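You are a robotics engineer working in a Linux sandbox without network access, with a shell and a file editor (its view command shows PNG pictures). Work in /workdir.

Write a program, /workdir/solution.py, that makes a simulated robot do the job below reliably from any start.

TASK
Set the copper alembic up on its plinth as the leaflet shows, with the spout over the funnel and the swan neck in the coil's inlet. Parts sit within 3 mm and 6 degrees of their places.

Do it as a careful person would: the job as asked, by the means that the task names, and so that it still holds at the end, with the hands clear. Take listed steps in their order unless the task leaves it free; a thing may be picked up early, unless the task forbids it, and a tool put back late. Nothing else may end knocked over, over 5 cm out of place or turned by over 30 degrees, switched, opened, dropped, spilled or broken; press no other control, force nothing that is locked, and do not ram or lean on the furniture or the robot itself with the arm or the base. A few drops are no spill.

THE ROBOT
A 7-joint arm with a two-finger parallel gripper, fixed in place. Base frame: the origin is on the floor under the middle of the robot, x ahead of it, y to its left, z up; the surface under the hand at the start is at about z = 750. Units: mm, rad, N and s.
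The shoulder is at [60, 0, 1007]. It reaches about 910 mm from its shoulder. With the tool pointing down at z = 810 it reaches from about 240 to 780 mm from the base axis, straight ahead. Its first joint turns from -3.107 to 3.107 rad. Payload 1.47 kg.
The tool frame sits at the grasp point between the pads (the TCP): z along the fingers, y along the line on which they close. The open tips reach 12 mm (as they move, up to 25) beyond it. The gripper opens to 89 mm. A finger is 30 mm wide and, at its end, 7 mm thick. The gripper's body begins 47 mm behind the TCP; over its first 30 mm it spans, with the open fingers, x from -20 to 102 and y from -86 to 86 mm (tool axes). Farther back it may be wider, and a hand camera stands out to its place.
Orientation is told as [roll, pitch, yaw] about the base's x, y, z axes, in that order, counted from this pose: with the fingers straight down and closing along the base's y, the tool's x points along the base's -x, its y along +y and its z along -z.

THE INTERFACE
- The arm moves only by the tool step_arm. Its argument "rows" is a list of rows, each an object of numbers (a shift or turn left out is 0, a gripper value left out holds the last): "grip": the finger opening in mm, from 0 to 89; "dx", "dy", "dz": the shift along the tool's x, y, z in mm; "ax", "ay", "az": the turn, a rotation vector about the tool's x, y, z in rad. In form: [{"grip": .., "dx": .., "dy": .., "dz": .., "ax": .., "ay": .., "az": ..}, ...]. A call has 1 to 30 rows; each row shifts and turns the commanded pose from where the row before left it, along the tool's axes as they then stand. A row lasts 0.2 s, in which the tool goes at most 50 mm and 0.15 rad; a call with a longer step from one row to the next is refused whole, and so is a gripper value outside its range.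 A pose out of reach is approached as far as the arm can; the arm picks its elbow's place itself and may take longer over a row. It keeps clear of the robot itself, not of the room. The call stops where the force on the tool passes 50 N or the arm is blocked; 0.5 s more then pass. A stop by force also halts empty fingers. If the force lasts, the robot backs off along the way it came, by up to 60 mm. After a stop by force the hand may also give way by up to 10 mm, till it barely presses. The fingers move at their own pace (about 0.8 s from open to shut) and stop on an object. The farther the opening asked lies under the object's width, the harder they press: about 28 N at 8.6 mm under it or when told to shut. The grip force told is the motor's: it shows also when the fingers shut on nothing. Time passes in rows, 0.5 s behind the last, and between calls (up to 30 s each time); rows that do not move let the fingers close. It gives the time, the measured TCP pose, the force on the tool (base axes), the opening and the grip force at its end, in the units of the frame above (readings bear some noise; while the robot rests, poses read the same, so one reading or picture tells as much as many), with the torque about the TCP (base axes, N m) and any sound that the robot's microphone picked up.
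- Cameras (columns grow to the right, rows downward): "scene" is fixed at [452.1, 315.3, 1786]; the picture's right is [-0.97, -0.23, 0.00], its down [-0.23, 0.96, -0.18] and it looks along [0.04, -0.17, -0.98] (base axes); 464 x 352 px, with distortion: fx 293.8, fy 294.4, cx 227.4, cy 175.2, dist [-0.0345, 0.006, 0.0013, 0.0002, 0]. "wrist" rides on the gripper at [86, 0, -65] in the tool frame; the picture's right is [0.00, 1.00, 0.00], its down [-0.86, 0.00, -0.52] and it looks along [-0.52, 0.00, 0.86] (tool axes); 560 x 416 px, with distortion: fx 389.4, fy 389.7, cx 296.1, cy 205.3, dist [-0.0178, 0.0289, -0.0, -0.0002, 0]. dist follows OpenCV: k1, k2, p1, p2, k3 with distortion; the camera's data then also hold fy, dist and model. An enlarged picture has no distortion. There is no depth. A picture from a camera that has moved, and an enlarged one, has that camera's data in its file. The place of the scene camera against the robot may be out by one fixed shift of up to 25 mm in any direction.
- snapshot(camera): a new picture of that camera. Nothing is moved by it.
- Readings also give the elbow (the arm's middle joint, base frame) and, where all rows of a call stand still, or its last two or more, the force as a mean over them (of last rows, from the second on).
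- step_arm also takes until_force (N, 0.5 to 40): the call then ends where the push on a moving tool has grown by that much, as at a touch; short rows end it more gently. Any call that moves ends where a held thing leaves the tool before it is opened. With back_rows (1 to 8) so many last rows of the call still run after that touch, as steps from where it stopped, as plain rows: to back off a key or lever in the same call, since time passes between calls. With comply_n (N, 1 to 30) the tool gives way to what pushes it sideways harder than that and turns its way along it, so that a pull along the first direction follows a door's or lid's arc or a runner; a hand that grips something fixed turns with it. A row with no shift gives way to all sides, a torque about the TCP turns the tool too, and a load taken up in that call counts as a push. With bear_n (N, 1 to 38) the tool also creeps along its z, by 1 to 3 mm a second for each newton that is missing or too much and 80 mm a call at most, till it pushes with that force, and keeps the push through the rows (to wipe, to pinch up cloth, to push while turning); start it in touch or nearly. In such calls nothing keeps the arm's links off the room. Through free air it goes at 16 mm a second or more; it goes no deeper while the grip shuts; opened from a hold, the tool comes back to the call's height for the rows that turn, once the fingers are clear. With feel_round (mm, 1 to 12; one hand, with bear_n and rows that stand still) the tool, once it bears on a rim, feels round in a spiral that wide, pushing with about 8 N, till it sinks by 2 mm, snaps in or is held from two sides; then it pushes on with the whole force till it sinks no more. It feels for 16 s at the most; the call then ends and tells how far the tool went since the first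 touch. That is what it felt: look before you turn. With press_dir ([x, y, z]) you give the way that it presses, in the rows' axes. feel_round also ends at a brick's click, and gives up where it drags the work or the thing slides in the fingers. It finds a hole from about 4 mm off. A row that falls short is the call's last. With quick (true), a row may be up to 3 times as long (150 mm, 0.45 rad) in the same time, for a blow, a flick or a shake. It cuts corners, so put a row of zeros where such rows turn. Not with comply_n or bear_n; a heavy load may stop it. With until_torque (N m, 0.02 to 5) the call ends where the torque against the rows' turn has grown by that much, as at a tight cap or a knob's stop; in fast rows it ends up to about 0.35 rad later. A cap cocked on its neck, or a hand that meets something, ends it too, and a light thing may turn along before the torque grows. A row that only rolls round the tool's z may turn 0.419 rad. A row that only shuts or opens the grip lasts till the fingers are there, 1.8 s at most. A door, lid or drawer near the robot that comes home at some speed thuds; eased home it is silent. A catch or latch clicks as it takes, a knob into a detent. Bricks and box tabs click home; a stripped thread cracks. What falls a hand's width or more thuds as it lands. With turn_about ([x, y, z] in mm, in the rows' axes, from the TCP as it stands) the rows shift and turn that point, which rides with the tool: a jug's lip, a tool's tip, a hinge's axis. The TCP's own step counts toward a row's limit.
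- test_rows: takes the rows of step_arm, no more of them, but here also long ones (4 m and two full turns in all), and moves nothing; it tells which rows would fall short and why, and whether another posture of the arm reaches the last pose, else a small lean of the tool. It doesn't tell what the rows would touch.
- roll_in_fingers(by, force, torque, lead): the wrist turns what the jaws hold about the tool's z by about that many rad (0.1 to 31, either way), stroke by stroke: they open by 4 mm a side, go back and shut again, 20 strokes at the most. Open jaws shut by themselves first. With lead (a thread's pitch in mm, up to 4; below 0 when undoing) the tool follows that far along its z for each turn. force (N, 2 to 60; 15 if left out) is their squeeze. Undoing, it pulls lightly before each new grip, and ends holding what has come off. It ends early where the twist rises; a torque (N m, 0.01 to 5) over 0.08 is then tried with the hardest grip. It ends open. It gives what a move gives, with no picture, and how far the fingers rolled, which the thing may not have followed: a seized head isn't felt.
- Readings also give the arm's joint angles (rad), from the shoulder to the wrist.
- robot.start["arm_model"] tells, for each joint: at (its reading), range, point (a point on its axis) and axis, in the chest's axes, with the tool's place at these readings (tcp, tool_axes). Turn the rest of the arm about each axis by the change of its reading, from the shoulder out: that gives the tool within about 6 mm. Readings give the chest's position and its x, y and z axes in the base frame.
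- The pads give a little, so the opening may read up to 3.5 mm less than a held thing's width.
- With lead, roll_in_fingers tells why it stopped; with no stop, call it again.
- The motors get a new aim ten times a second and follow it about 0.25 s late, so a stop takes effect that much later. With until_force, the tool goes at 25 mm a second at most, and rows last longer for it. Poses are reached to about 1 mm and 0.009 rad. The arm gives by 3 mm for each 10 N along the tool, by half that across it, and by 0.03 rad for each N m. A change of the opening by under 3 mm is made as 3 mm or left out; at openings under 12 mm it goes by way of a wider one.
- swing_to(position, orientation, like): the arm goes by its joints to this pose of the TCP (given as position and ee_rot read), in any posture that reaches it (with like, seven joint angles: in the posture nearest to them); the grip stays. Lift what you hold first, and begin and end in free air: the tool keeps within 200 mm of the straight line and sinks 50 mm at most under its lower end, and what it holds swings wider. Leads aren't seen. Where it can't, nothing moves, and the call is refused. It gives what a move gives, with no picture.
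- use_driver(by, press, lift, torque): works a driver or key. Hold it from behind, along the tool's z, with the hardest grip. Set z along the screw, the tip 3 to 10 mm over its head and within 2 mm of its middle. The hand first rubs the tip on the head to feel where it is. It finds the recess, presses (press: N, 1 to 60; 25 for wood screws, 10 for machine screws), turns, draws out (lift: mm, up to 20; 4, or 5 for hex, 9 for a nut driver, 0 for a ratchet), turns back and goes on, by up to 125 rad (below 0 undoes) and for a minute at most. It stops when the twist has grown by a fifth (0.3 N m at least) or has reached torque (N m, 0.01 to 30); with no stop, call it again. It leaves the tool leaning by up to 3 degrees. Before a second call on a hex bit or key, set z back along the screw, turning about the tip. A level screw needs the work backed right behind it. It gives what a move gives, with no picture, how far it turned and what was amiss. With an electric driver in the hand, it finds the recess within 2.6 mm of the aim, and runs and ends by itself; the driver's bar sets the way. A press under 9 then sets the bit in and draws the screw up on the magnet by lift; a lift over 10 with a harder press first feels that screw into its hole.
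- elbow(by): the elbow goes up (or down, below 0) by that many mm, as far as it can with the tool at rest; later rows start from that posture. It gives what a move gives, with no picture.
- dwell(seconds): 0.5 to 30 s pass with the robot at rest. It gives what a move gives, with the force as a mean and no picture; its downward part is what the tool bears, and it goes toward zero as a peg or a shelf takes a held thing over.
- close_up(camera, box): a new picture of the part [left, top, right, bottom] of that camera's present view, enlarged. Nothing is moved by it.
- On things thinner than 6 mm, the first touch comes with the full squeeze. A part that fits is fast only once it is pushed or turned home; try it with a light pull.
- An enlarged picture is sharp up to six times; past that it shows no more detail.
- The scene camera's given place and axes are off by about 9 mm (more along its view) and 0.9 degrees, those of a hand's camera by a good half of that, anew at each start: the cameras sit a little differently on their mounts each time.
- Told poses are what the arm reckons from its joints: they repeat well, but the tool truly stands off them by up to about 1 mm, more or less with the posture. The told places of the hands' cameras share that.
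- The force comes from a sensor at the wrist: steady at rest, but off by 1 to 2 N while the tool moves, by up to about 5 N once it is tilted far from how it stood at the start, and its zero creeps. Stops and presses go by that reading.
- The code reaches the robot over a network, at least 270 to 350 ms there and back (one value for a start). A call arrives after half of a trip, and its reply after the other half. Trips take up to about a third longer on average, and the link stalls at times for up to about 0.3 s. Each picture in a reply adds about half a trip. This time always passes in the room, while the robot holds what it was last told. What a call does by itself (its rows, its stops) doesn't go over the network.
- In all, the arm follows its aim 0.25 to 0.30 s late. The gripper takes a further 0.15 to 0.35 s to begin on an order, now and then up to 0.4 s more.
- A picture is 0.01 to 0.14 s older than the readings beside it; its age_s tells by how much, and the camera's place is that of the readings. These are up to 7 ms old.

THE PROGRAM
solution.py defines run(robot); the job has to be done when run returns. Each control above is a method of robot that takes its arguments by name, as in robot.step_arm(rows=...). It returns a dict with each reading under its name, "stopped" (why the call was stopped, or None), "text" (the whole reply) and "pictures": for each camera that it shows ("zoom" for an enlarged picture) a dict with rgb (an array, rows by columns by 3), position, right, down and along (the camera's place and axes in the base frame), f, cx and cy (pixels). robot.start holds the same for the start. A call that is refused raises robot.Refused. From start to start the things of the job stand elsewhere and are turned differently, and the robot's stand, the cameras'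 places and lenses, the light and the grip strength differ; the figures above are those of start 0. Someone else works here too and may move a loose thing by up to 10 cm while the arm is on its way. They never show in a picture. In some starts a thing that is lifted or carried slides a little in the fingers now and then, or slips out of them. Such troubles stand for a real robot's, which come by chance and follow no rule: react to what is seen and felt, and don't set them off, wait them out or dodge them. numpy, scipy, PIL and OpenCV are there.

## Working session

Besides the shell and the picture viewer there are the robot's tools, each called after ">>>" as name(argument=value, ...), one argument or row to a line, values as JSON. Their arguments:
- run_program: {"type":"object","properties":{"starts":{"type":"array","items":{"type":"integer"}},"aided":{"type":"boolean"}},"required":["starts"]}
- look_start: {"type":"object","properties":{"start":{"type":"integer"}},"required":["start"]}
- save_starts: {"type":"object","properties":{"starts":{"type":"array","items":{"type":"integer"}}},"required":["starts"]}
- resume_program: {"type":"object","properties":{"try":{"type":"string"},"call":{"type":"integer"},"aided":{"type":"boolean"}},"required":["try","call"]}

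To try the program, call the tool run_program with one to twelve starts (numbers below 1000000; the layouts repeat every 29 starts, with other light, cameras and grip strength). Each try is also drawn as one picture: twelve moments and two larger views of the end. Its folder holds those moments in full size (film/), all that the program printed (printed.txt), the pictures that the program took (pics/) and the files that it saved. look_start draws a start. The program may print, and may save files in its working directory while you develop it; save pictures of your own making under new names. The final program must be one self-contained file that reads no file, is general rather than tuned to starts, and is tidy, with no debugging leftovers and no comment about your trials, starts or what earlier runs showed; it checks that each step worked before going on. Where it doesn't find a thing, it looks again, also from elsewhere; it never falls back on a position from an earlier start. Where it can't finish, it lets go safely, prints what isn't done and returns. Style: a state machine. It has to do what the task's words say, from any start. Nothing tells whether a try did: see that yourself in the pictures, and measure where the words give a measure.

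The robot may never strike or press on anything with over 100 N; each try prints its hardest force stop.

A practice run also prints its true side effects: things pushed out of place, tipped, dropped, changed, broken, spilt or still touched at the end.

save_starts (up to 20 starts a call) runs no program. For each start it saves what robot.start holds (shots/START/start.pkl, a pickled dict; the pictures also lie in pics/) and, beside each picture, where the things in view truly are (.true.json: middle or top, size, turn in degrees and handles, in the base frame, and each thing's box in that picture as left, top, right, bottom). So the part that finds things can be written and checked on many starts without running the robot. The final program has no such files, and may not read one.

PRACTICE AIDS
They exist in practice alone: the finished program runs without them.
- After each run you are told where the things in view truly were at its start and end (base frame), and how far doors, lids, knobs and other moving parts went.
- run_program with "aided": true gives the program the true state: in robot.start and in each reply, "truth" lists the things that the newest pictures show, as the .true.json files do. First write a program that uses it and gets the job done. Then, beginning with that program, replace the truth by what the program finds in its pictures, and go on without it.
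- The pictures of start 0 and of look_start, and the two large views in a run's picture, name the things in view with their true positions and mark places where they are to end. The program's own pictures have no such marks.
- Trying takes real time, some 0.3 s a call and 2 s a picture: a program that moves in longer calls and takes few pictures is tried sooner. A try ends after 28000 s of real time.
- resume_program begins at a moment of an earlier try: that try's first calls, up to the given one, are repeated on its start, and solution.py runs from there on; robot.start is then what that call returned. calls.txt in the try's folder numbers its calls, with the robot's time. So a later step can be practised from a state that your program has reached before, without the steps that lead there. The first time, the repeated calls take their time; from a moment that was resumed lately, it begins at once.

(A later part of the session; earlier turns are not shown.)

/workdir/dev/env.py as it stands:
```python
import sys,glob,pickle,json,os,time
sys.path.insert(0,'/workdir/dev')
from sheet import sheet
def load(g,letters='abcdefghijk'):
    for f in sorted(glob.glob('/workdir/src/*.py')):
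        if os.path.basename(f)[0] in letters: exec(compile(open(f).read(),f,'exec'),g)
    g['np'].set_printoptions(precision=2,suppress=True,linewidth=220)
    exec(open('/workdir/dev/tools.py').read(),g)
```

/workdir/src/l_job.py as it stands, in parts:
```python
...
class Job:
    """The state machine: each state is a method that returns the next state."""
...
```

```bash
cd /workdir
grep -n "INSPECT thermometer" runs/024_start227/log.txt | head -3; n=$(grep -n "INSPECT thermometer" runs/024_start227/log.txt | head -1 | cut -d: -f1); sed -n "$n,+48p" runs/024_start227/log.txt | cut -c1-190; echo ......; grep -n "RELEASE coil" runs/024_start224/log.txt; grep -v "fit[0-9]* \|feel\|swing" runs/024_start224/log.txt | sed -n '/INSPECT coil/,$p' | cut -c1-190 | head -60
```

```text
411: 729.5 #368 INSPECT thermometer
445: 780.7 #393 INSPECT thermometer
 729.5 #368 INSPECT thermometer
 738.3 #372    fit211 <genexpr>       thermometer v[123, 124] sup 0.49 n  509 d[0.89 0.63 1.85] r[ 2.97 -0.99 -1.83]
 738.3 #372    found [123, 124] [('thermometer', 0.64, array([ 812.89, -253.79,  764.81]), 'truth[ 814. -254.  765.] y-74.0 t90 err[-0.46  0.36  0.46] myyaw-75 mytilt87')]
 738.3 #372    fit212 <genexpr>       thermometer v[123, 124] sup 0.59 n  346 d[ 0.2  -0.09  0.05] r[-0.6  -2.79 -0.19]
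 738.3 #372    fit213 faced           thermometer v[123, 124] sup 0.57 n  347 d[0.03 0.   0.01] r[-0.16 -0.31  0.09]
 738.3 #372    fit214 faced           thermometer v[123, 124] sup 0.44 n  510 d[-0.05 -0.01  0.43] r[-0.05  0.4   0.  ]
 738.3 #372    ticks v124 0.3 cos -0.90
 738.3 #372    ticks v124 0.3 cos 0.90
 738.3 #372    plan cost 10.5 w28 lean 30>60 src[ 835.54 -248.09  765.68] tilt 90 dst[ 657.93 -249.54  762.25] tcp[ 0.   26.95 33.86]
 738.3 #372    seen truth[ 814. -254.  765.] y-74.0 t90 err[-0.23  0.28  0.52] myyaw-75 mytilt90
 738.3 #372 GRASP thermometer
 745.6 #375    fit215 grasp           thermometer v[125] sup 0.35 n  129 d[-0.15 -0.07 -0.1 ] r[ 0.01 -0.01  0.09]
 747.8 #376    feel touched=False left[ 0.7  -0.28  0.71] df[ 0.  -0.2  0.4] 
 750.3 #377    feel touched=False left[ 0.98 -0.15  0.68] df[ 0.   0.3 -0.1] 
 752.1 #378    grip 0 gap 28.1 force 23.7 f[0.3 0.  0.3] dz -0.5 q[-0.37  1.1  -0.04  1.    0.55  0.68  2.13]
 754.2 #380    fit216 look_at_load    thermometer v[126] sup 0.85 n  125 d[-0.36 -0.33 -0.48] r[ 0.15 -0.28 -0.34]
 754.2 #380 CARRY thermometer
 763.6 #382 INSERT thermometer
 763.6 #383    fit217 look_at_load    thermometer v[127] sup 0.67 n  125 d[0.11 0.02 0.04] r[-0.01  0.4  -0.02]
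 763.6 #383    fit218 <genexpr>       thermometer v[127] sup 0.65 n  126 d[-0.54  0.06  0.66] r[-0.05  0.18 -0.05]
 763.6 #383    fit219 <genexpr>       thermometer v[127] sup 0.62 n  129 d[-1.23  0.04  1.54] r[-0.03 -0.05 -0.07]
 763.6 #383    fit220 <genexpr>       thermometer v[127] sup 0.65 n  127 d[-0.62  0.03  0.86] r[-0.02  0.24 -0.08]
 763.6 #383    fit221 <genexpr>       thermometer v[127] sup 0.67 n  125 d[ 0.13  0.01 -0.09] r[-0.02  0.33 -0.09]
 763.6 #383    fit222 group 1 v[127] sup 0.75 n  367 d[ 0.44 -0.31  0.9 ] r-0.02 sd[0.16 0.15 0.27]
 767.0 #385    fit223 look_at_load    thermometer v[128] sup 0.58 n  125 d[-0.02  0.01 -0.05] r[-0.01 -0.11 -0.01]
 767.0 #385    fit224 group 1 v[127, 128] sup 0.73 n  634 d[ 0.48 -0.34  0.89] r-0.01 sd[0.12 0.12 0.21]
 773.2 #388    feel touched=False left[ 0.39 -0.25  0.36] df[-1.5 -0.8  0.6] 
 775.9 #389    feel touched=True left[0.37 0.1  3.23] df[1.5 0.3 0.2] 
 775.9 #390    fit225 look_at_load    thermometer v[129] sup 0.53 n  119 d[ 0.1  -0.   -0.05] r[ 0.   -0.51 -0.  ]
 775.9 #390 RELEASE thermometer
 778.1 #391    grip 40.0 gap 39.6 force 0.1 f[ 0.3  1.  -0.7] dz 0.1 q[-1.27  1.28  0.93  1.24  0.14  1.13 -1.87]
 780.7 #392 CHECK thermometer
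 780.7 #393    fit226 check           thermometer v[130] sup 0.62 n  157 d[-0.52 -0.08 -0.07] r[ 0.06 -0.04  0.01]
 780.7 #393    placed off[ 390.7   -43.9  -228.14] misfit[392.57 228.61 119.66] truth[ 659. -249.  784.] y150.0 t0 err[-0.8  -0.7   1.55] myyaw150 mytilt1
 780.7 #393 INSPECT thermometer
 793.2 #400    fit227 <genexpr>       thermometer v[131, 132] sup 0.63 n  360 d[ 0.05  0.95 -0.92] r[-0.51  0.31  0.39]
 795.9 #402    fit228 faced           thermometer v[131, 132, 133] sup 0.57 n  519 d[0.11 0.02 0.21] r[ 0.26 -0.   -0.1 ]
 795.9 #402    fit229 faced           thermometer v[131, 132, 133] sup 0.52 n  586 d[-0.   -0.19  0.35] r[ 0.01  0.09 -0.53]
 795.9 #402    ticks v133 0.5 cos -0.79
 795.9 #402    ticks v133 0.5 cos 0.79
 795.9 #402    plan cost 4.3 w28 lean 11>10 src[ 657.95 -249.07  762.37] tilt 1 dst[703.54 140.29 991.69] tcp[ 0.   -3.26 49.49]
 795.9 #402    seen truth[ 659. -249.  784.] y150.0 t0 err[-0.65  0.27  0.85] myyaw150 mytilt1
 795.9 #402 GRASP thermometer
 800.7 #405    fit230 grasp           thermometer v[134] sup 0.57 n  153 d[-0.1   0.05 -0.02] r[ 0.12 -0.08 -0.07]
 802.9 #406    feel touched=False left[-0.23  0.74 -0.76] df[-0.2  0.9  0.3] 
 805.5 #407    feel touched=False left[ 0.05  0.69 -1.09] df[-0.1 -0.6 -0.4] 
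 807.3 #408    grip 0 gap 28.1 force 23.4 f[-0.4  0.   0.4] dz 0.4 q[-0.3   0.81 -0.04  1.3  -0.18  1.07  1.84]
 809.3 #410    fit231 look_at_load    thermometer v[135] sup 0.60 n  129 d[-0.23 -0.05 -0.31] r[0.69 0.   0.22]
 809.3 #410 CARRY thermometer
......
1222:1745.3 #1028 RELEASE coil
1261:1808.7 #1061 RELEASE coil
1300:1871.5 #1094 RELEASE coil
1339:1933.1 #1127 RELEASE coil
1664.0 #991 INSPECT coil
1678.1 #997    found [295, 296, 297] [('coil', 0.7, array([ 645.09, -209.13,  787.15]), 'truth[ 647. -209.  796.] y160.0 t0 err[-1.42  0.    1.18] myyaw171 mytilt0')]
1678.1 #997    plan cost 3.7 w16 lean 0>0 src[ 645.44 -209.07  760.05] tilt 0 dst[652.18  -0.82 865.3 ] tcp[ 0.    0.   85.99]
1678.1 #997    seen truth[ 647. -209.  796.] y160.0 t0 err[-1.51 -0.05  1.05] myyaw159 mytilt0
1678.1 #997 GRASP coil
1697.2 #1003    grip 0 gap 14.8 force 27.8 f[-0.4 -0.8 -0.1] dz 0.3 q[-0.33  0.63 -0.02  1.5   0.01  1.01  0.41]
1699.1 #1005 CARRY coil
1706.7 #1006 INSERT coil
1706.7 #1007    SLID coil in tool frame [-0.13  2.98  0.92] down=[-0.01 -0.02  1.  ] gap 14.8 truth[652.   5. 979.] t1
1706.7 #1007    LOADERR coil e(tool)[-0.66 -2.01 -2.26] tilt mine 1.0 true 1
1709.9 #1009    LOADERR coil e(tool)[-1.05 -1.71 -2.08] tilt mine 0.8 true 1
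1718.7 #1015    LOADERR coil e(tool)[-0.32 -2.52 -1.91] tilt mine 0.3 true 0
1721.2 #1017    LOADERR coil e(tool)[-0.22 -1.75 -2.23] tilt mine 0.1 true 0
1745.3 #1028    LOADERR coil e(tool)[-0.36 -2.41 -2.37] tilt mine 0.5 true 1
1745.3 #1028 RELEASE coil
1747.5 #1029    grip 28.0 gap 28.1 force 0.1 f[-0.7 -0.9  0. ] dz 0.0 q[-0.25  0.46  0.32  1.5  -0.16  1.22 -1.07]
1750.0 #1030 CHECK coil
1750.0 #1031    placed off[-2.8   1.11 -0.3 ] misfit[3.3  0.3  0.49] truth[655.   2. 899.] y-89.0 t0 err[-1.73  1.71  4.05] myyaw-90 mytilt0
1750.0 #1031 INSPECT coil
1763.6 #1038    plan cost 3.8 w16 lean 2>0 src[652.29   4.19 863.52] tilt 2 dst[652.35  -0.6  865.31] tcp[ 0.   -0.   89.29]
1763.6 #1038    seen truth[655.   2. 899.] y-89.0 t0 err[-2.43  1.08  1.5 ] myyaw-92 mytilt2
1763.6 #1038 GRASP coil
1776.4 #1044    grip 0 gap 14.8 force 27.9 f[-0.9 -1.5 -0.2] dz 0.1 q[-0.    0.43 -0.01  1.5   0.03  1.21 -0.37]
1778.8 #1046    LOADERR coil e(tool)[-1.41 -0.97 -1.66] tilt mine 0.2 true 0
1778.8 #1046 CARRY coil
1781.0 #1047 INSERT coil
1781.0 #1048    LOADERR coil e(tool)[-1.1  -1.41 -2.08] tilt mine 0.5 true 0
1784.3 #1050    LOADERR coil e(tool)[-1.25 -1.46 -2.23] tilt mine 0.4 true 0
1808.7 #1061    LOADERR coil e(tool)[-1.83 -0.76 -1.96] tilt mine 0.1 true 1
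1808.7 #1061 RELEASE coil
1810.9 #1062    grip 28.0 gap 28.4 force 0.0 f[-0.9 -1.  -0.3] dz 0.0 q[-0.01  0.44  0.    1.49  0.03  1.22 -0.42]
1813.4 #1063 CHECK coil
1813.4 #1064    placed off[-1.95  2.27 -0.17] misfit[3.07 0.16 0.12] truth[655.   2. 899.] y-89.0 t0 err[-0.51  0.44  2.51] myyaw-90 mytilt0
1813.4 #1064 INSPECT coil
1827.5 #1071    plan cost 3.9 w16 lean 2>0 src[653.61   4.03 862.92] tilt 2 dst[652.21  -0.58 864.86] tcp[ 0.   -0.   89.29]
1827.5 #1071    seen truth[655.   2. 899.] y-89.0 t0 err[-1.46  0.87  0.9 ] myyaw-92 mytilt2
1827.5 #1071 GRASP coil
1839.5 #1077    grip 0 gap 15.1 force 27.8 f[-0.7 -0.8  0. ] dz 0.2 q[-0.02  0.42  0.    1.52  0.04  1.19 -0.39]
1841.8 #1079    LOADERR coil e(tool)[-1.56 -0.73 -1.53] tilt mine 0.1 true 0
1841.8 #1079 CARRY coil
1844.1 #1080 INSERT coil
1844.1 #1081    LOADERR coil e(tool)[-1.09 -0.94 -2.11] tilt mine 0.1 true 0
1847.6 #1083    LOADERR coil e(tool)[-1.54 -1.76 -1.46] tilt mine 0.5 true 0
1871.5 #1094    LOADERR coil e(tool)[-0.9  -0.76 -1.99] tilt mine 0.4 true 0
1871.5 #1094 RELEASE coil
1873.6 #1095    grip 28.0 gap 28.4 force 0.1 f[-0.8 -1.1 -0.5] dz 0.0 q[-0.02  0.42  0.01  1.52  0.03  1.19 -0.43]
1876.1 #1096 CHECK coil
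1876.1 #1097    placed off[-1.02  2.25 -0.03] misfit[2.54 0.03 0.2 ] truth[655.   1. 899.] y-88.0 t0 err[-0.74  0.56  2.86] myyaw-90 mytilt0
1876.1 #1097 INSPECT coil
1889.7 #1104    plan cost 3.9 w16 lean 0>0 src[653.46   0.86 862.07] tilt 0 dst[652.14  -0.78 864.7 ] tcp[ 0.   -0.   89.29]
1889.7 #1104    seen truth[655.   1. 899.] y-88.0 t0 err[-1.68 -0.15  0.07] myyaw-91 mytilt0
1889.7 #1104 GRASP coil
1901.3 #1110    grip 0 gap 14.8 force 28.0 f[-1.1 -0.8 -0.4] dz 0.3 q[-0.    0.42  0.    1.52  0.    1.19 -0.38]
1903.7 #1112    LOADERR coil e(tool)[-1.91 -1.07 -1.65] tilt mine 0.3 true 0
1903.7 #1112 CARRY coil
1905.9 #1113 INSERT coil
1905.9 #1114    LOADERR coil e(tool)[-0.93 -1.33 -1.79] tilt mine 0.3 true 0
1909.1 #1116    LOADERR coil e(tool)[-1.89 -1.64 -1.9 ] tilt mine 0.4 true 1
1933.1 #1127    LOADERR coil e(tool)[-1.5  -0.86 -1.84] tilt mine 0.2 true 0
1933.1 #1127 RELEASE coil
```

```bash
cd /workdir; cut -c1-200 runs/024_start225/log.txt | head -12; python dev/show.py 024_start225 4 0.7 v0 v1 v2 v3
```

```text
   0.0 #0 FIND_PLINTH 
  18.8 #9    !! Setback('the plinth is not to be seen')
  18.8 #9    PRINT find_plinth: the plinth is not to be seen
  18.8 #9 FIND_PLINTH 
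  37.6 #18    !! Setback('the plinth is not to be seen')
  37.6 #18    PRINT find_plinth: the plinth is not to be seen
  37.6 #18 FIND_PLINTH 
  54.9 #27    !! Setback('the plinth is not to be seen')
  54.9 #27    PRINT find_plinth: the plinth is not to be seen
  54.9 #27 FIND_PLINTH 
  54.9 #27 GIVE_UP 
  54.9 #27    PRINT Not done: burner, stove ring, boiler, column, sieve, helmet, pedestal, phial, funnel, bucket, coil, swan neck, thermometer
```

View /workdir/view/a.png

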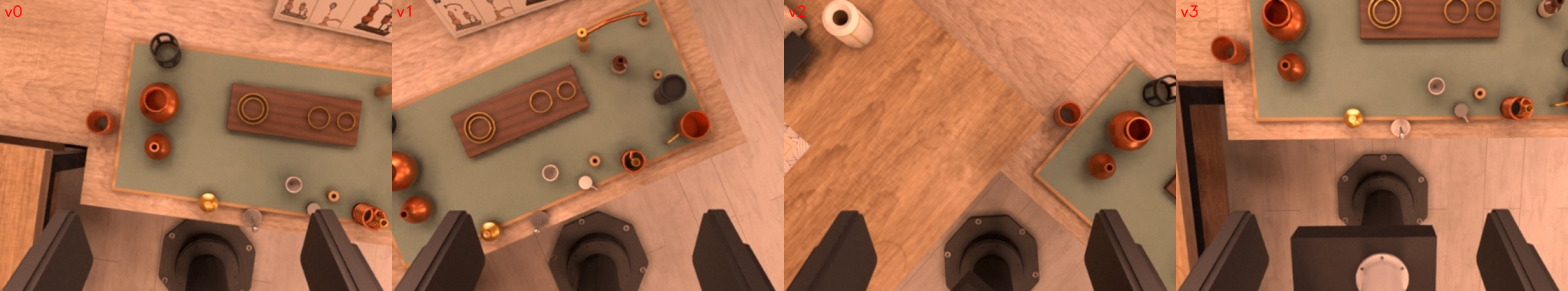

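```bash
cd /workdir; sed -n '459,500p' runs/024_start227/log.txt | cut -c1-170; echo ......; n=$(grep -n "no free way" runs/024_start224/log.txt | head -1 | cut -d: -f1); sed -n "$((n-22)),+34p" runs/024_start224/log.txt | cut -c1-190; grep -v "fit[0-9]* \|feel\|swing\|LOADERR\|grip " runs/024_start224/log.txt | grep "MOVED\|placed\|PRINT" | awk '!/no free way/' | cut -c1-170 | head -60
```

```text
 809.3 #410 CARRY thermometer
 817.8 #411 INSERT thermometer
 817.8 #412    fit232 look_at_load    thermometer v[136] sup 0.49 n  129 d[-0.23  0.09 -0.39] r[-0.05  0.3   0.  ]
 817.8 #412    fit233 <genexpr>       thermometer v[136] sup 0.38 n  124 d[-0.16 -0.02  0.41] r[ 0.01 -0.39 -0.01]
 817.8 #412    fit234 <genexpr>       thermometer v[136] sup 0.39 n  113 d[-0.38 -0.1   0.33] r[0.07 0.4  0.03]
 817.8 #412    fit235 <genexpr>       thermometer v[136] sup 0.47 n  129 d[-0.68  0.1   0.58] r[-0.16  0.48 -0.04]
 817.8 #412    fit236 <genexpr>       thermometer v[136] sup 0.48 n  129 d[ 0.57  0.11 -0.27] r[-0.06  2.43 -0.04]
 817.8 #412    LOADERR thermometer e(tool)[-0.7   1.52 -0.27] tilt mine 0.2 true 8
 817.8 #412    fit237 group 13 v[136] sup 0.44 n 3328 d[0.21 0.1  0.54] r0.07 sd[0.1  0.08 0.17]
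 817.8 #412    fit238 apparent_target swan neck   v[136] sup 0.63 n  393 d[-0.17  0.05 -0.02] r[-0.01 -0.04 -0.05]
 821.4 #414    fit239 look_at_load    thermometer v[137] sup 0.50 n  129 d[ 0.01  0.02 -0.01] r[-0.01  0.03 -0.  ]
 821.4 #414    LOADERR thermometer e(tool)[-1.02  1.22 -0.86] tilt mine 0.2 true 8
 821.4 #414    fit240 group 13 v[136, 137] sup 0.45 n 6437 d[-0.08 -0.02  0.  ] r-0.00 sd[0.07 0.06 0.12]
 821.4 #414    fit241 apparent_target swan neck   v[136, 137] sup 0.65 n  746 d[-0.01  0.04  0.  ] r[-0.05 -0.08 -0.  ]
 830.6 #419    feel touched=True left[-0.21  0.07  4.46] df[ 0.  -0.2  1. ] 
 830.6 #420    fit242 look_at_load    thermometer v[138] sup 0.49 n  128 d[ 0.04  0.   -0.02] r[0.   0.11 0.  ]
 830.6 #420    LOADERR thermometer e(tool)[-0.84  0.68 -1.06] tilt mine 0.1 true 8
 833.0 #422    fit243 look_at_load    thermometer v[139] sup 0.51 n  128 d[-0.01  0.03 -0.02] r[-0.01 -0.01 -0.  ]
 833.0 #422    LOADERR thermometer e(tool)[-1.07  1.13 -0.3 ] tilt mine 0.1 true 9
 833.0 #422    fit244 group 13 v[136, 139] sup 0.45 n 6513 d[ 0.2  -0.06  0.16] r-0.02 sd[0.07 0.06 0.12]
 833.0 #422    fit245 apparent_target swan neck   v[136, 139] sup 0.66 n  741 d[-0.07  0.01 -0.02] r[-0.01 -0.05 -0.04]
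 842.5 #427    feel touched=True left[-0.68 -0.11  4.44] df[-0.2 -0.6  0.8] 
 842.5 #428    fit246 look_at_load    thermometer v[140] sup 0.50 n  128 d[ 0.05  0.02 -0.01] r[-0.02  0.17 -0.  ]
 842.5 #428    LOADERR thermometer e(tool)[-0.76  0.8  -0.7 ] tilt mine 0.4 true 9
 845.0 #430    fit247 look_at_load    thermometer v[141] sup 0.50 n  126 d[-0.02  0.02 -0.03] r[-0.01 -0.05 -0.  ]
 845.0 #430    LOADERR thermometer e(tool)[-0.89  1.7  -0.63] tilt mine 0.3 true 9
 845.0 #430    fit248 group 13 v[136, 141] sup 0.45 n 6428 d[-0.06  0.02 -0.29] r-0.01 sd[0.07 0.06 0.12]
 845.0 #430    fit249 apparent_target swan neck   v[136, 141] sup 0.66 n  746 d[ 0.01  0.04 -0.01] r[-0.05 -0.06 -0.01]
 854.3 #435    feel touched=True left[-0.52 -0.14  4.87] df[ 0.4 -0.3  1.1] 
 854.3 #436    fit250 look_at_load    thermometer v[142] sup 0.52 n  126 d[ 0.04 -0.02  0.01] r[0.01 0.06 0.  ]
 854.3 #436    LOADERR thermometer e(tool)[-0.29  0.77 -0.91] tilt mine 0.2 true 9
 856.7 #438    fit251 look_at_load    thermometer v[143] sup 0.50 n  126 d[ 0.    0.01 -0.01] r[-0.01  0.02 -0.  ]
 856.7 #438    LOADERR thermometer e(tool)[-0.45  1.57 -0.64] tilt mine 0.2 true 9
 856.7 #438    fit252 group 13 v[136, 143] sup 0.45 n 6536 d[0.19 0.1  0.17] r0.00 sd[0.07 0.06 0.12]
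 856.7 #438    fit253 apparent_target swan neck   v[136, 143] sup 0.66 n  738 d[-0.03  0.04 -0.04] r[ 0.   -0.05 -0.01]
 865.9 #443    feel touched=True left[-0.36 -0.65  4.4 ] df[-0.2  0.1  1.1] 
 865.9 #444    fit254 look_at_load    thermometer v[144] sup 0.49 n  126 d[-0.01  0.   -0.02] r[-0.01 -0.04 -0.  ]
 865.9 #444    LOADERR thermometer e(tool)[-0.35  0.8  -0.8 ] tilt mine 0.6 true 9
 868.4 #446    fit255 look_at_load    thermometer v[145] sup 0.49 n  126 d[ 0.03 -0.    0.02] r[-0.01  0.05 -0.  ]
 868.4 #446    LOADERR thermometer e(tool)[-0.61  1.66 -0.49] tilt mine 0.7 true 10
 868.4 #446    fit256 group 13 v[136, 145] sup 0.45 n 6364 d[-0.2  -0.04 -0.05] r-0.00 sd[0.07 0.06 0.12]
 868.4 #446    fit257 apparent_target swan neck   v[136, 145] sup 0.63 n  727 d[-0.   -0.03 -0.01] r[-0.02 -0.05 -0.03]
......
2000.8 #1163 CHECK swan neck
2000.8 #1164    MOVED bucket [655. -13. 886.] y-91.0 t1 -> [654. -16. 885.] y-91.0 t0 (last seen 1996) tcp[ 639.    69.5 1056.6]
2000.8 #1164    MOVED coil [656.   5. 899.] y-90.0 t1 -> [655.   2. 899.] y-90.0 t0 (last seen 1996) tcp[ 639.    69.5 1056.6]
2000.8 #1164    fit684 group 11 v[343] sup 0.47 n 1469 d[-0.2   0.35  0.46] r-0.02 sd[0.12 0.18 0.38]
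2000.8 #1164    fit685 check           swan neck   v[343] sup 0.53 n  320 d[-0.58  0.7  -0.07] r[-0.08 -0.06 -0.36]
2000.8 #1164    placed off[-0.13  1.78 -0.18] misfit[2.61 2.91 2.31] truth[656.  72. 965.] y-90.0 t0 err[-2.79  0.16  2.75] myyaw-90 mytilt2
2000.8 #1164 INSPECT coil
2012.5 #1171    fit686 group 11 v[344, 345] sup 0.43 n 5253 d[ 0.99 -1.51 -1.19] r0.07 sd[0.04 0.05 0.11]
2012.5 #1171    fit687 <genexpr>       coil        v[344, 345] sup 0.44 n 1269 d[-0.03  0.97  0.12] r[ 0.79 -0.64 -3.05]
2018.3 #1174    fit688 locate          coil        v[344, 345, 346] sup 0.36 n 2245 d[-0.67 -0.61 -0.44] r[-0.91  0.7   0.03]
2018.3 #1174    fit689 check_others    swan neck   v[344, 345, 346] sup 0.77 n  580 d[-0.51  0.91 -0.17] r[-0.04 -0.06  0.08]
2018.3 #1174    plan cost 9.2 w16 lean 31>30 src[653.72   3.93 862.75] tilt 1 dst[ 502.44 -190.64  760.31] tcp[-2.59 -1.07 83.85]
2018.3 #1174    seen truth[655.   2. 899.] y-90.0 t0 err[-1.28  0.96  0.74] myyaw45 mytilt1
2018.3 #1174 GRASP coil
2043.7 #1178    fit690 grasp           coil        v[347] sup 0.50 n  425 d[ 0.49 -0.26  0.1 ] r[ 0.25  0.57 -0.03]
2045.8 #1179    feel touched=False left[2.52 2.51 2.49] df[ 0.1 -0.5  0. ] 
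2048.3 #1180    feel touched=False left[2.92 2.35 1.5 ] df[-0.3  0.3 -0.2] 
2049.8 #1181    grip 0 gap 16.0 force 27.7 f[-0.8 -0.7 -0.4] dz 0.2 q[-0.16  0.37 -0.02  1.7   0.63  1.06  1.47]
2052.3 #1183    MOVED swan neck [656.  72. 965.] y-90.0 t0 -> [ 658.   81. 1016.] y-90.0 t21 (last seen 2044) tcp[ 656.2   -0.1 1027.3]
2052.3 #1183    fit691 look_at_load    coil        v[348] sup 0.49 n  979 d[-2.32 -1.6  -0.52] r[ 0.94  0.75 -1.14]
2052.3 #1183    LOADERR coil e(tool)[ 1.02  0.89 -1.77] tilt mine 0.6 true 0
2052.3 #1183 CARRY coil
2052.3 #1183    !! NoWay('no free way')
2052.3 #1183    PRINT carry: no free way
2052.3 #1183 RECOVER coil
2052.3 #1184    fit692 look_at_load    coil        v[349] sup 0.47 n  985 d[ 0.89 -0.22 -2.57] r[-0.12 -1.08  0.37]
2052.3 #1184    fit693 <genexpr>       coil        v[349] sup 0.48 n  981 d[ 0.82  0.03 -2.24] r[ 0.32 -0.39  0.03]
2052.3 #1184    fit694 <genexpr>       coil        v[349] sup 0.48 n  982 d[ 0.32  0.11 -0.89] r[0.34 0.54 0.08]
2052.3 #1184    fit695 <genexpr>       coil        v[349] sup 0.43 n 1006 d[-1.17  0.27  1.18] r[ 0.58  1.44 -0.57]
2052.3 #1184    fit696 <genexpr>       coil        v[349] sup 0.42 n 1034 d[ 1.04 -0.36  0.76] r[-0.04 -1.75  0.3 ]
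2052.3 #1184    LOADERR coil e(tool)[ 1.63  0.63 -3.65] tilt mine 1.7 true 0
2052.3 #1184 CARRY coil
2052.3 #1184    !! NoWay('no free way')
2052.3 #1184    PRINT carry: no free way
2052.3 #1184 RECOVER coil
 181.9 #101    placed off[-0.35 -0.62  0.14] misfit[0.72 0.13 0.12] truth[653. 141. 793.] y-83.0 t0 err[-1.49 -2.41  0.7 ] myyaw-90 mytilt0
 253.5 #146    placed off[ 1.25  0.47 -0.07] misfit[1.36 0.06 0.16] truth[654. 139. 799.] y-30.0 t0 err[-0.08 -1.39  0.47] myyaw-90 mytilt0
 333.8 #200    placed off[ 1.93  2.3  -0.21] misfit[2.93 0.21 0.14] truth[655. 138. 853.] y-10.0 t0 err[-0.9  -0.43  1.47] myyaw-105 mytilt0
 442.9 #273    placed off[ 1.82  1.9  -0.07] misfit[2.6  0.07 0.21] truth[655. 139. 903.] y-15.0 t0 err[-1.23 -1.35  1.75] myyaw-45 mytilt0
 509.4 #306    placed off[ 1.67  2.46 -0.1 ] misfit[3.06 0.09 0.24] truth[656. 138. 916.] y19.0 t0 err[-0.87 -0.78  1.54] myyaw-90 mytilt0
 563.1 #334    placed off[ 1.96  3.28 -0.16] misfit[3.83 0.15 0.14] truth[657. 138. 916.] y19.0 t0 err[-1.33 -0.53  1.61] myyaw-90 mytilt0
 619.0 #363    placed off[ 2.89  3.21 -0.12] misfit[4.27 0.11 0.22] truth[657. 137. 916.] y19.0 t0 err[-1.51 -0.39  1.88] myyaw-90 mytilt0
 673.0 #390    placed off[ 3.03  3.05 -0.11] misfit[4.19 0.1  0.22] truth[657. 137. 916.] y20.0 t0 err[-1.81 -0.48  1.94] myyaw-90 mytilt0
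 728.4 #419    placed off[ 3.03  3.5  -0.1 ] misfit[4.55 0.09 0.21] truth[656. 137. 916.] y21.0 t0 err[-1.09 -0.75  1.77] myyaw-90 mytilt0
 752.0 #432    MOVED sieve [656. 137. 916.] y21.0 t0 -> [656. 138. 949.] y21.0 t0 (last seen 744) tcp[653.2 137.5 963.6]
 757.2 #436    MOVED sieve [655. 138. 948.] y20.0 t0 -> [654. 137. 933.] y21.0 t1 (last seen 754) tcp[650.4 137.1 947.7]
 766.1 #442    MOVED sieve [654. 137. 933.] y21.0 t1 -> [656. 138. 917.] y21.0 t0 (last seen 757) tcp[653.  137.5 931.4]
 770.7 #445    placed off[ 1.84  2.45 -0.28] misfit[3.09 0.27 0.4 ] truth[656. 138. 903.] y-11.0 t0 err[-2.26 -0.21  1.39] myyaw-45 mytilt0
 793.9 #458    MOVED sieve [656. 138. 916.] y21.0 t0 -> [656. 138. 949.] y21.0 t0 (last seen 785) tcp[652.9 137.9 964.7]
 796.1 #460    MOVED sieve [656. 138. 949.] y21.0 t0 -> [653. 138. 949.] y21.0 t0 (last seen 794) tcp[650.1 138.7 964.2]
 799.2 #462    MOVED sieve [653. 138. 949.] y21.0 t0 -> [655. 137. 932.] y21.0 t0 (last seen 796) tcp[651.8 137.3 948.2]
 809.6 #469    MOVED sieve [655. 137. 932.] y21.0 t0 -> [655. 137. 917.] y21.0 t0 (last seen 799) tcp[652.2 137.  932.5]
 814.2 #472    placed off[ 2.48  2.03 -0.18] misfit[3.19 0.18 0.14] truth[655. 138. 903.] y-11.0 t0 err[-1.57 -1.    1.54] myyaw-45 mytilt0
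 837.3 #485    MOVED sieve [655. 137. 916.] y21.0 t0 -> [655. 137. 949.] y21.0 t0 (last seen 829) tcp[652.4 137.  965. ]
 842.6 #489    MOVED sieve [654. 138. 949.] y21.0 t0 -> [655. 137. 933.] y21.0 t0 (last seen 840) tcp[652.3 137.2 948.8]
 850.3 #494    MOVED sieve [655. 137. 933.] y21.0 t0 -> [656. 137. 916.] y21.0 t0 (last seen 843) tcp[653.3 137.3 932.2]
 855.0 #497    placed off[ 2.09  2.22 -0.29] misfit[3.12 0.28 0.43] truth[655. 138. 903.] y-10.0 t0 err[-1.6  -0.42  1.62] myyaw-45 mytilt0
 878.2 #510    MOVED sieve [656. 137. 916.] y21.0 t0 -> [656. 138. 949.] y22.0 t0 (last seen 870) tcp[652.8 137.7 964.5]
 883.3 #514    MOVED sieve [654. 138. 949.] y22.0 t0 -> [655. 137. 933.] y22.0 t0 (last seen 880) tcp[652.  137.4 947.8]
 893.7 #521    MOVED sieve [655. 137. 933.] y22.0 t0 -> [655. 136. 917.] y21.0 t0 (last seen 883) tcp[652.1 136.5 931.7]
 898.3 #524    placed off[ 2.51  2.23 -0.14] misfit[3.34 0.14 0.05] truth[655. 138. 903.] y-10.0 t0 err[-1.49 -0.68  1.77] myyaw-45 mytilt0
 922.0 #537    MOVED sieve [655. 136. 916.] y21.0 t0 -> [655. 138. 949.] y22.0 t0 (last seen 914) tcp[651.8 137.5 964.1]
 927.2 #541    MOVED sieve [654. 138. 949.] y22.0 t0 -> [654. 138. 933.] y22.0 t0 (last seen 924) tcp[651.3 137.6 947.7]
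 937.9 #548    MOVED sieve [654. 138. 933.] y22.0 t0 -> [656. 137. 917.] y22.0 t0 (last seen 927) tcp[653.1 136.7 931.3]
 942.5 #551    placed off[ 2.34  2.62 -0.3 ] misfit[3.56 0.29 0.42] truth[656. 138. 903.] y-10.0 t0 err[-2.09 -0.59  1.41] myyaw-45 mytilt0
 965.7 #564    MOVED sieve [656. 137. 916.] y22.0 t0 -> [656. 137. 949.] y22.0 t0 (last seen 957) tcp[652.6 137.5 964.1]
 967.8 #566    MOVED sieve [656. 137. 949.] y22.0 t0 -> [654. 139. 949.] y22.0 t0 (last seen 966) tcp[650.3 139.2 964.6]
 970.9 #568    MOVED sieve [654. 139. 949.] y22.0 t0 -> [655. 137. 933.] y23.0 t1 (last seen 968) tcp[651.9 137.4 948.3]
 981.7 #575    MOVED sieve [655. 137. 933.] y23.0 t1 -> [656. 137. 916.] y22.0 t0 (last seen 971) tcp[652.9 137.3 932.1]
 986.3 #578    placed off[ 2.27  2.3  -0.29] misfit[3.29 0.29 0.48] truth[656. 138. 903.] y-10.0 t0 err[-2.4  -0.52  1.45] myyaw-45 mytilt0
1009.7 #591    MOVED sieve [656. 137. 916.] y22.0 t0 -> [656. 137. 949.] y22.0 t0 (last seen 1001) tcp[652.3 137.5 964.2]
1011.9 #593    MOVED sieve [656. 137. 949.] y22.0 t0 -> [653. 139. 949.] y22.0 t0 (last seen 1010) tcp[650.2 139.1 964.3]
1014.9 #595    MOVED sieve [653. 139. 949.] y22.0 t0 -> [655. 137. 932.] y23.0 t0 (last seen 1012) tcp[651.9 137.6 946.8]
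1025.5 #602    MOVED sieve [655. 137. 932.] y23.0 t0 -> [656. 137. 917.] y22.0 t0 (last seen 1015) tcp[652.5 137.4 931.3]
1030.1 #605    placed off[ 2.17  2.09 -0.27] misfit[3.12 0.26 0.46] truth[655. 138. 903.] y-9.0 t0 err[-1.52 -0.4   1.7 ] myyaw-45 mytilt0
1052.8 #618    MOVED sieve [656. 137. 916.] y22.0 t0 -> [655. 137. 949.] y22.0 t0 (last seen 1044) tcp[652.5 137.4 964.2]
1055.1 #620    MOVED sieve [655. 137. 949.] y22.0 t0 -> [653. 139. 949.] y22.0 t0 (last seen 1053) tcp[650.6 139.5 964.5]
1058.1 #622    MOVED sieve [653. 139. 949.] y22.0 t0 -> [656. 136. 933.] y22.0 t0 (last seen 1055) tcp[653.  136.9 948. ]
1066.8 #627    MOVED sieve [656. 136. 933.] y22.0 t0 -> [656. 137. 916.] y22.0 t0 (last seen 1058) tcp[653.1 137.2 931.3]
1071.3 #630    placed off[ 2.2   2.17 -0.25] misfit[3.16 0.25 0.38] truth[655. 138. 903.] y-9.0 t0 err[-1.47 -0.63  1.66] myyaw-45 mytilt0
1094.4 #643    MOVED sieve [656. 137. 916.] y22.0 t0 -> [656. 136. 949.] y22.0 t0 (last seen 1086) tcp[652.5 136.9 964.6]
1096.7 #645    MOVED sieve [656. 136. 949.] y22.0 t0 -> [653. 138. 949.] y22.0 t0 (last seen 1094) tcp[649.8 138.8 963.8]
1099.8 #647    MOVED sieve [653. 138. 949.] y22.0 t0 -> [656. 137. 933.] y23.0 t1 (last seen 1097) tcp[652.8 137.5 948.4]
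1109.9 #654    MOVED sieve [656. 137. 933.] y23.0 t1 -> [656. 137. 917.] y23.0 t0 (last seen 1100) tcp[652.6 137.5 931.7]
1114.8 #657    placed off[ 1.92  2.16 -0.3 ] misfit[2.89 0.3  0.39] truth[655. 138. 903.] y-9.0 t0 err[-1.83 -0.15  1.7 ] myyaw-45 mytilt0
1167.3 #684    placed off[ 2.2   2.79 -0.09] misfit[3.5  0.08 0.21] truth[656. 138. 916.] y23.0 t0 err[-2.   -0.58  2.23] myyaw-90 mytilt0
1255.3 #737    MOVED column [657. 137. 903.] y-9.0 t1 -> [655. 139. 903.] y-9.0 t0 (last seen 1251) tcp[634.5 149.  998.6]
1255.3 #737    placed off[ 2.17  2.41 -0.29] misfit[3.11 0.28 0.35] truth[655. 138. 949.] y119.0 t0 err[-0.76 -0.8   2.7 ] myyaw180 mytilt0
1333.7 #787    placed off[ 0.97  3.04 -0.39] misfit[3.11 0.38 0.29] truth[656. 139. 949.] y121.0 t0 err[-1.1   0.32  2.95] myyaw-180 mytilt0
1393.5 #819    placed off[0.73 0.46 0.11] misfit[0.88 0.11 0.3 ] truth[654.   0. 816.] y141.0 t0 err[-1.35 -0.85  1.82] myyaw-59 mytilt0
1536.2 #915    placed off[ 0.48 -0.04 -0.06] misfit[0.39 0.06 0.37] truth[653. -58. 799.] y-69.0 t0 err[-0.54 -0.73  1.52] myyaw165 mytilt0
1606.2 #959    placed off[ 1.08 -0.13 -0.04] misfit[1.08 0.04 0.15] truth[653. -59. 830.] y133.0 t0 err[-0.57 -0.81  2.09] myyaw-135 mytilt0
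1656.0 #986    placed off[-0.27  0.6   0.06] misfit[0.75 0.12 0.23] truth[654. -16. 885.] y-90.0 t0 err[-1.83  0.55  2.04] myyaw-90 mytilt0
1750.0 #1031    placed off[-2.8   1.11 -0.3 ] misfit[3.3  0.3  0.49] truth[655.   2. 899.] y-89.0 t0 err[-1.73  1.71  4.05] myyaw-90 mytilt0
1813.4 #1064    placed off[-1.95  2.27 -0.17] misfit[3.07 0.16 0.12] truth[655.   2. 899.] y-89.0 t0 err[-0.51  0.44  2.51] myyaw-90 mytilt0
```

```bash
cd /workdir; cat src/i_survey.py
```

```text
# ---------------------------------------------------------- finding the parts

# Each material's colours against the mat's, as middle and spread of the
# logarithms of green, red over green and green over blue.
PALETTE = (
    (MAT, (-0.1, 0.0, 0.0), (0.3, 0.035, 0.035)),
    (TABLE, (0.1, 0.235, 0.03), (0.25, 0.03, 0.035)),
    (BEECH, (-0.05, 0.31, 0.2), (0.25, 0.045, 0.05)),
    (WALNUT, (-0.45, 0.37, 0.08), (0.15, 0.03, 0.045)),
    (COPPER, (-0.6, 0.62, 0.38), (0.4, 0.17, 0.13)),
    (COPPER, (-1.3, 1.1, 0.7), (0.5, 0.3, 0.3)),
    (BRASS, (-0.05, 0.32, 0.52), (0.35, 0.07, 0.2)),
    (IRON, (-0.95, 0.12, -0.07), (0.3, 0.05, 0.05)),
    (STEEL, (0.0, 0.135, -0.07), (0.28, 0.04, 0.035)),
    (AMBER, (-0.8, 0.42, 0.07), (0.35, 0.17, 0.08)),
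    (PAPER, (0.0, 0.15, 0.03), (0.25, 0.035, 0.035)))


@dataclass
class Sighting:
    part: Part
    place: np.ndarray
    score: float
    doubtful: bool = False

    @cached_property
    def middle(self):
        return apply(self.place, self.part.shape.skin.mean(0))


def tints_of(view):
    logs = np.log(cv2.GaussianBlur(view.rgb, (0, 0), 0.8).astype(np.float32) + 6)
    return np.stack([logs[..., 1], logs[..., 0] - logs[..., 1], logs[..., 1] - logs[..., 2]], -1)


def mat_tint(views, board):
    """The mat's colour in the pictures."""
    grid = ground_grid(board, (-360, -205), (360, 110), 6, MAT_Z)
    mat = np.vstack([sample(tints_of(view), view.project(grid))[view.covers(view.project(grid))] for view in views])
    return np.median(mat[mat[:, 1] < np.percentile(mat[:, 1], 10) + 0.05], axis=0)


def materials(view, mat):
    """How likely each pixel is to show each material."""
    tints = tints_of(view) - mat
    odds = np.zeros((10, *tints.shape[:2]), np.float32)
    for material, middle, spread in PALETTE:
        misfit = (((tints - np.float32(middle)) / np.float32(spread)) ** 2).sum(-1)
        odds[material] += (1 + misfit / 8) ** -5.5 / np.prod(spread)
    return odds / odds.sum(0)


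def blot(size, pixels, radius):
    """A mask that joins dense points into their silhouette."""
    mask = np.zeros(size[::-1], np.uint8)
    columns, rows = np.round(pixels[((pixels >= 0) & (pixels < np.subtract(size, 1))).all(1)]).astype(int).T
    mask[rows, columns] = 1
    return cv2.morphologyEx(mask, cv2.MORPH_CLOSE, disc(radius))


def cut(image, corner, size):
    """A window of an image, which may reach beyond it."""
    return cv2.warpAffine(image, np.float32([[1, 0, -corner[0]], [0, 1, -corner[1]]]), tuple(map(int, size)),
                          flags=cv2.INTER_NEAREST)


def disc(radius):
    return cv2.getStructuringElement(cv2.MORPH_ELLIPSE, (2 * round(radius) + 1,) * 2)


def resting_tilts(part):
    """The tilts about its x axis at which a part is looked for."""
    return np.radians([0, 90, -90] if part.flat else [0, 68, 90, 112, 180] + [-68, -90, -112] * (part.folds == 1))


def settled(board, shape, place):
    """The pose, raised or lowered till the shape touches the table, the board or the plinth."""
    points = apply(inverse(board) @ place, shape.skin)
    ground = np.where(BOARD.distance(points * (1, 1, 0) + (TABLE_Z + 4) * Z) < 0, MAT_Z, TABLE_Z)
    ground[(np.abs(points[:, :2]) < PLINTH.solids[0].half[:2]).all(1)] = 0
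    return pose((ground - points[:, 2]).max() * Z) @ place


class Survey:
    """Pictures of the board, and the search for things in them."""

    CELL, LOW, HIGH = 2.5, (-500, -300), (480, 380)

    def __init__(self, views, board, mat):
        self.views, self.board = views, board
        self.materials = [materials(view, mat) for view in views]
        self.seen = []
        for view, odds in zip(views, self.materials):
            pixels = np.stack(np.meshgrid(*(np.arange(0, n, 4) + 2 for n in view.size)), -1)
            fingers = view.screened(view.pose[:3, 3] + 300 * view.rays(pixels).reshape(-1, 3))
            fingers = cv2.dilate(fingers.reshape(pixels.shape[:2]).astype(np.uint8), disc(1))
            grey = (sample(cv2.blur(odds[[STEEL, PAPER, IRON]].sum(0), (5, 5)), pixels) > 0.4).astype(np.uint8)
            floor = cv2.morphologyEx(grey, cv2.MORPH_OPEN, disc(12 * view.f / (view.pose[2, 3] - TABLE_HEIGHT)))
            self.seen.append(1 - cv2.resize((fingers | floor).astype(np.float32), tuple(view.size)))
        self.explain(BENCH, board)

    @staticmethod
    def silhouette(view, shape, place):
        """A shape's mask in a picture: its corner, the mask and the pixels per mm."""
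        scale = view.f / np.linalg.norm(apply(place, shape.middle) - view.pose[:3, 3])
        pixels = view.project(apply(place, shape.skin))
        low = np.floor(np.clip(pixels.min(0), -view.size, view.size) - 10 * scale).astype(int)
        high = np.clip(pixels.max(0) + 10 * scale, low + 2, 2 * view.size).astype(int)
        return low, blot(high - low, pixels - low, shape.grain * scale), scale

    def explain(self, shape, place, margin=2.0):
        """Take a thing as known, so that it is not mistaken for another."""
        for view, seen in zip(self.views, self.seen):
            corner, mask, scale = self.silhouette(view, shape, place)
            seen *= 1 - cut(cv2.dilate(mask, disc(margin * scale)), -corner, view.size)

    def chart(self, colours, z, masked=True):
        """A level map of how likely the given materials are, over all pictures."""
        grid, total, weight = ground_grid(self.board, self.LOW, self.HIGH, self.CELL, z), 0, 0.3
        for view, odds, seen in zip(self.views, self.materials, self.seen):
            pixels = view.project(grid)
            shown = view.covers(pixels) * (sample(seen, pixels) if masked else 1)
            total, weight = total + shown * sample(odds[colours].sum(0), pixels), weight + shown
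        return (total / weight).astype(np.float32), grid

    def stamp(self, points):
        """A filter that answers to the points' outline seen from above."""
        half = int(np.abs(points[:, :2]).max() / self.CELL) + 8
        inside = blot((2 * half + 1,) * 2, points[:, :2] / self.CELL + half, 2)
        around = cv2.dilate(inside, disc(6)) - cv2.dilate(inside, disc(1))
        return (inside / inside.sum() - around / around.sum()).astype(np.float32)

    def guesses(self, part, tilt, count):
        """Likely poses of a part that rests at a tilt."""
        headings = [0.0] if part.folds > 1 and not np.sin(tilt).round(2) else np.arange(24) * np.pi / 12
        turns = [turn(angle * Z) @ turn(tilt * X) @ pose(-part.shape.skin.mean(0)) for angle in headings]
        chart, grid = self.chart(part.colours, MAT_Z - apply(turns[0], part.shape.skin)[:, 2].min())
        scores = np.array([cv2.filter2D(chart, -1, self.stamp(apply(turned, part.shape.skin)),
                                        borderType=cv2.BORDER_CONSTANT) for turned in turns])
        best = scores.max(0)
        for _ in range(count):
            row, column = np.unravel_index(best.argmax(), best.shape)
            if best[row, column] < 0.1:
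                return
            cv2.circle(best, (int(column), int(row)), round(28 / self.CELL), 0, -1)
            local, here = apply(inverse(self.board), grid[row, column]), scores[:, row, column]
            outward = local * (1, 1, 0) - np.clip(local, (-345, -190, 0), (345, 95, 0))
            leans = [np.eye(4)]
            if 8 < np.linalg.norm(outward) < 55:
                leans.append(turn(0.28 * np.cross(Z, unit(outward))))
            crests = np.flatnonzero((here >= np.roll(here, 1)) & (here >= np.roll(here, -1)))
            crests = crests[np.argsort(-here[crests])][:3]
            for k, lean in itertools.product({*crests, (crests[0] + 12) % len(turns)}, leans):
                yield settled(self.board, part.shape, self.board @ pose(local) @ lean @ turns[k])

    def likeness(self, part, place, slides):
        """How well a part's silhouettes cover the pixels of its colours, for each of a grid of slides."""
        middle, common, either = apply(place, part.shape.middle), 0 * slides[..., 0], 1.0
        for view, odds, seen in zip(self.views, self.materials, self.seen):
            if view.covers(view.project(middle)):
                corner, mask, scale = self.silhouette(view, part.shape, place)
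                pad = int(2 * slides.max() * scale) + 1
                window = corner - pad, np.add(mask.shape[::-1], 2 * pad)
                shown = cut(seen, *window)
                likely = shown * sum(cut(odds[colour], *window) for colour in part.colours)
                moves = view.project(middle + slides) - view.project(middle) + pad
                inside, around, area = (
                    sample(cv2.matchTemplate(image, stamp.astype(np.float32), cv2.TM_CCORR), moves)
                    for image, stamp in ((likely, mask), (likely, cv2.dilate(mask, disc(7 * scale)) - mask),
                                         (shown, mask)))
                common, either = common + inside, either + area + around + 0.03 * mask.sum()
        return (common / either).ravel()

    def align(self, part, place, views=()):
        """Slide a part to where it best covers its colours, and lies on the edges of any given pictures."""
        slides = ground_grid(np.eye(4), (-12, -12), (12.1, 12.1), 1.5, 0)
        scores, slides = self.likeness(part, place, slides), slides.reshape(-1, 3)
        if views:
            scores = scores * sum(edginess(view, part.shape, place, slides) for view in views)
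        return Sighting(part, pose(slides[scores.argmax()]) @ place, scores.max())

    def spin(self, part, place):
        """Turn a part about its axis till each of its solids lies on its own colour."""
        places = place @ np.array([turn(angle * Z) for angle in np.arange(72) * np.pi / 36])
        scores = np.zeros(len(places))
        for solid in part.shape.solids:
            points = np.array([apply(turned, solid.skin(6.0)) for turned in places])
            for view, odds, seen in zip(self.views, self.materials, self.seen):
                pixels = view.project(points)
                scores += ((sample(odds[solid.colour], pixels) - 0.3) * sample(seen, pixels) * view.covers(pixels)).mean(1)
        return places[scores.argmax()]

    def judge(self, rough):
        """Fit a sighting to the pictures' edges and score it by edges and colours."""
        part, place = rough.part, rough.place
        if part.folds == 1 and not part.flat and place[2, 2] > 0.8:
            place = self.spin(part, place)
        views = [view for view in self.views
                 if view.covers(view.project(rough.middle), 10) and not view.screened(rough.middle[None])[0]]
        views = sorted(views, key=lambda view: np.linalg.norm(view.pose[:3, 3] - rough.middle))[:4]
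        place = self.align(part, place, views).place
        place, fit = fit_pose(views, part.shape, place, (2.5, 2.5, 2, 0.1, 0.1, 0.15), (2.2, 1.4, 0.8), 2.5)
        odds = 1 - 0.06 * (1 - rough.place[2, 2])
        return Sighting(part, place, odds * np.sqrt(fit.support * max(0, *self.likeness(part, place, np.zeros((1, 1, 3))))))

    def spots(self, parts, strictness):
        """For each spot where something lies, the best sighting of each part that it may be."""
        rough = [self.align(part, guess) for part in parts for tilt in resting_tilts(part)
                 for guess in self.guesses(part, tilt, 2 + sum(other.colours[0] in part.colours for other in parts))]
        rough.sort(key=lambda sighting: -sighting.score)
        while rough and rough[0].score > 0.27 * strictness:
            near = [np.linalg.norm(sighting.middle - rough[0].middle) < 28 for sighting in rough]
            here, spot = list(itertools.compress(rough, near)), {}
            rough = [sighting for sighting, taken in zip(rough, near) if not taken]
            for part in parts:
                likely = [sighting for sighting in here
                          if sighting.part is part and sighting.score > 0.7 * here[0].score]
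                upright = [sighting for sighting in likely if sighting.place[2, 2] > 0.9]
                fallen = [sighting for sighting in likely if sighting.place[2, 2] <= 0.9
                          and sighting.score > 0.9 * likely[0].score]
                if likely:
                    best, *rivals = sorted(map(self.judge, upright[:3] + fallen[:4]), key=lambda s: -s.score)
                    best.doubtful = any(rival.score > 0.9 * best.score and rival.place[:3, 2] @ best.place[:3, 2] < 0.8
                                        for rival in rivals)
                    spot[part.name] = best
            yield spot

    def leaflet(self):
        """The leaflet's pose, from where its foot ends the table's bare wood."""
        chart, grid = self.chart([STEEL, PAPER], TABLE_Z, masked=False)
        bare = self.chart([TABLE], TABLE_Z, masked=False)[0]
        best, half = (-np.inf, None), 100
        cells = (np.stack(np.meshgrid(*[np.arange(-half, half + 1)] * 2, [0]), -1)[:, :, 0]) * self.CELL
        for angle in np.arange(-0.6, 0.61, 0.03):
            x, y, _ = np.moveaxis(apply(turn(-angle * Z), cells), -1, 0)
            inside = (np.abs(x) < 210) & (y > 0) & (y < 20)
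            around = (np.abs(x) < 250) & (np.abs(y) < 20) & ~inside
            score = cv2.filter2D(chart - bare, -1, (inside / inside.sum() - around / around.sum()).astype(np.float32),
                                 borderType=cv2.BORDER_CONSTANT)
            score[apply(inverse(self.board), grid)[..., 1] < 120] = -1
            if score.max() > best[0]:
                best = score.max(), pose(grid.reshape(-1, 3)[score.argmax()], self.board[:3, :3]) @ turn(angle * Z)
        leeway = (8, 8, 0.1, 1e-3, 1e-3, 0.03)
        return fit_pose(self.views, LEAFLET, best[1], leeway, (12, 8, 5, 3, 1.5), 6.0)[0]

    def find(self, parts, strictness):
        """Sightings of those of the parts that the pictures show, each on a spot of its own."""
        spots = list(self.spots(parts, strictness))
        scores = np.array([[spot[part.name].score if part.name in spot else 0 for spot in spots] for part in parts])
        return [spots[k][parts[row].name]
                for row, k in zip(*linear_sum_assignment(np.maximum(scores, 0.33 * strictness), maximize=True))
                if scores[row, k] > 0.36 * strictness]
```

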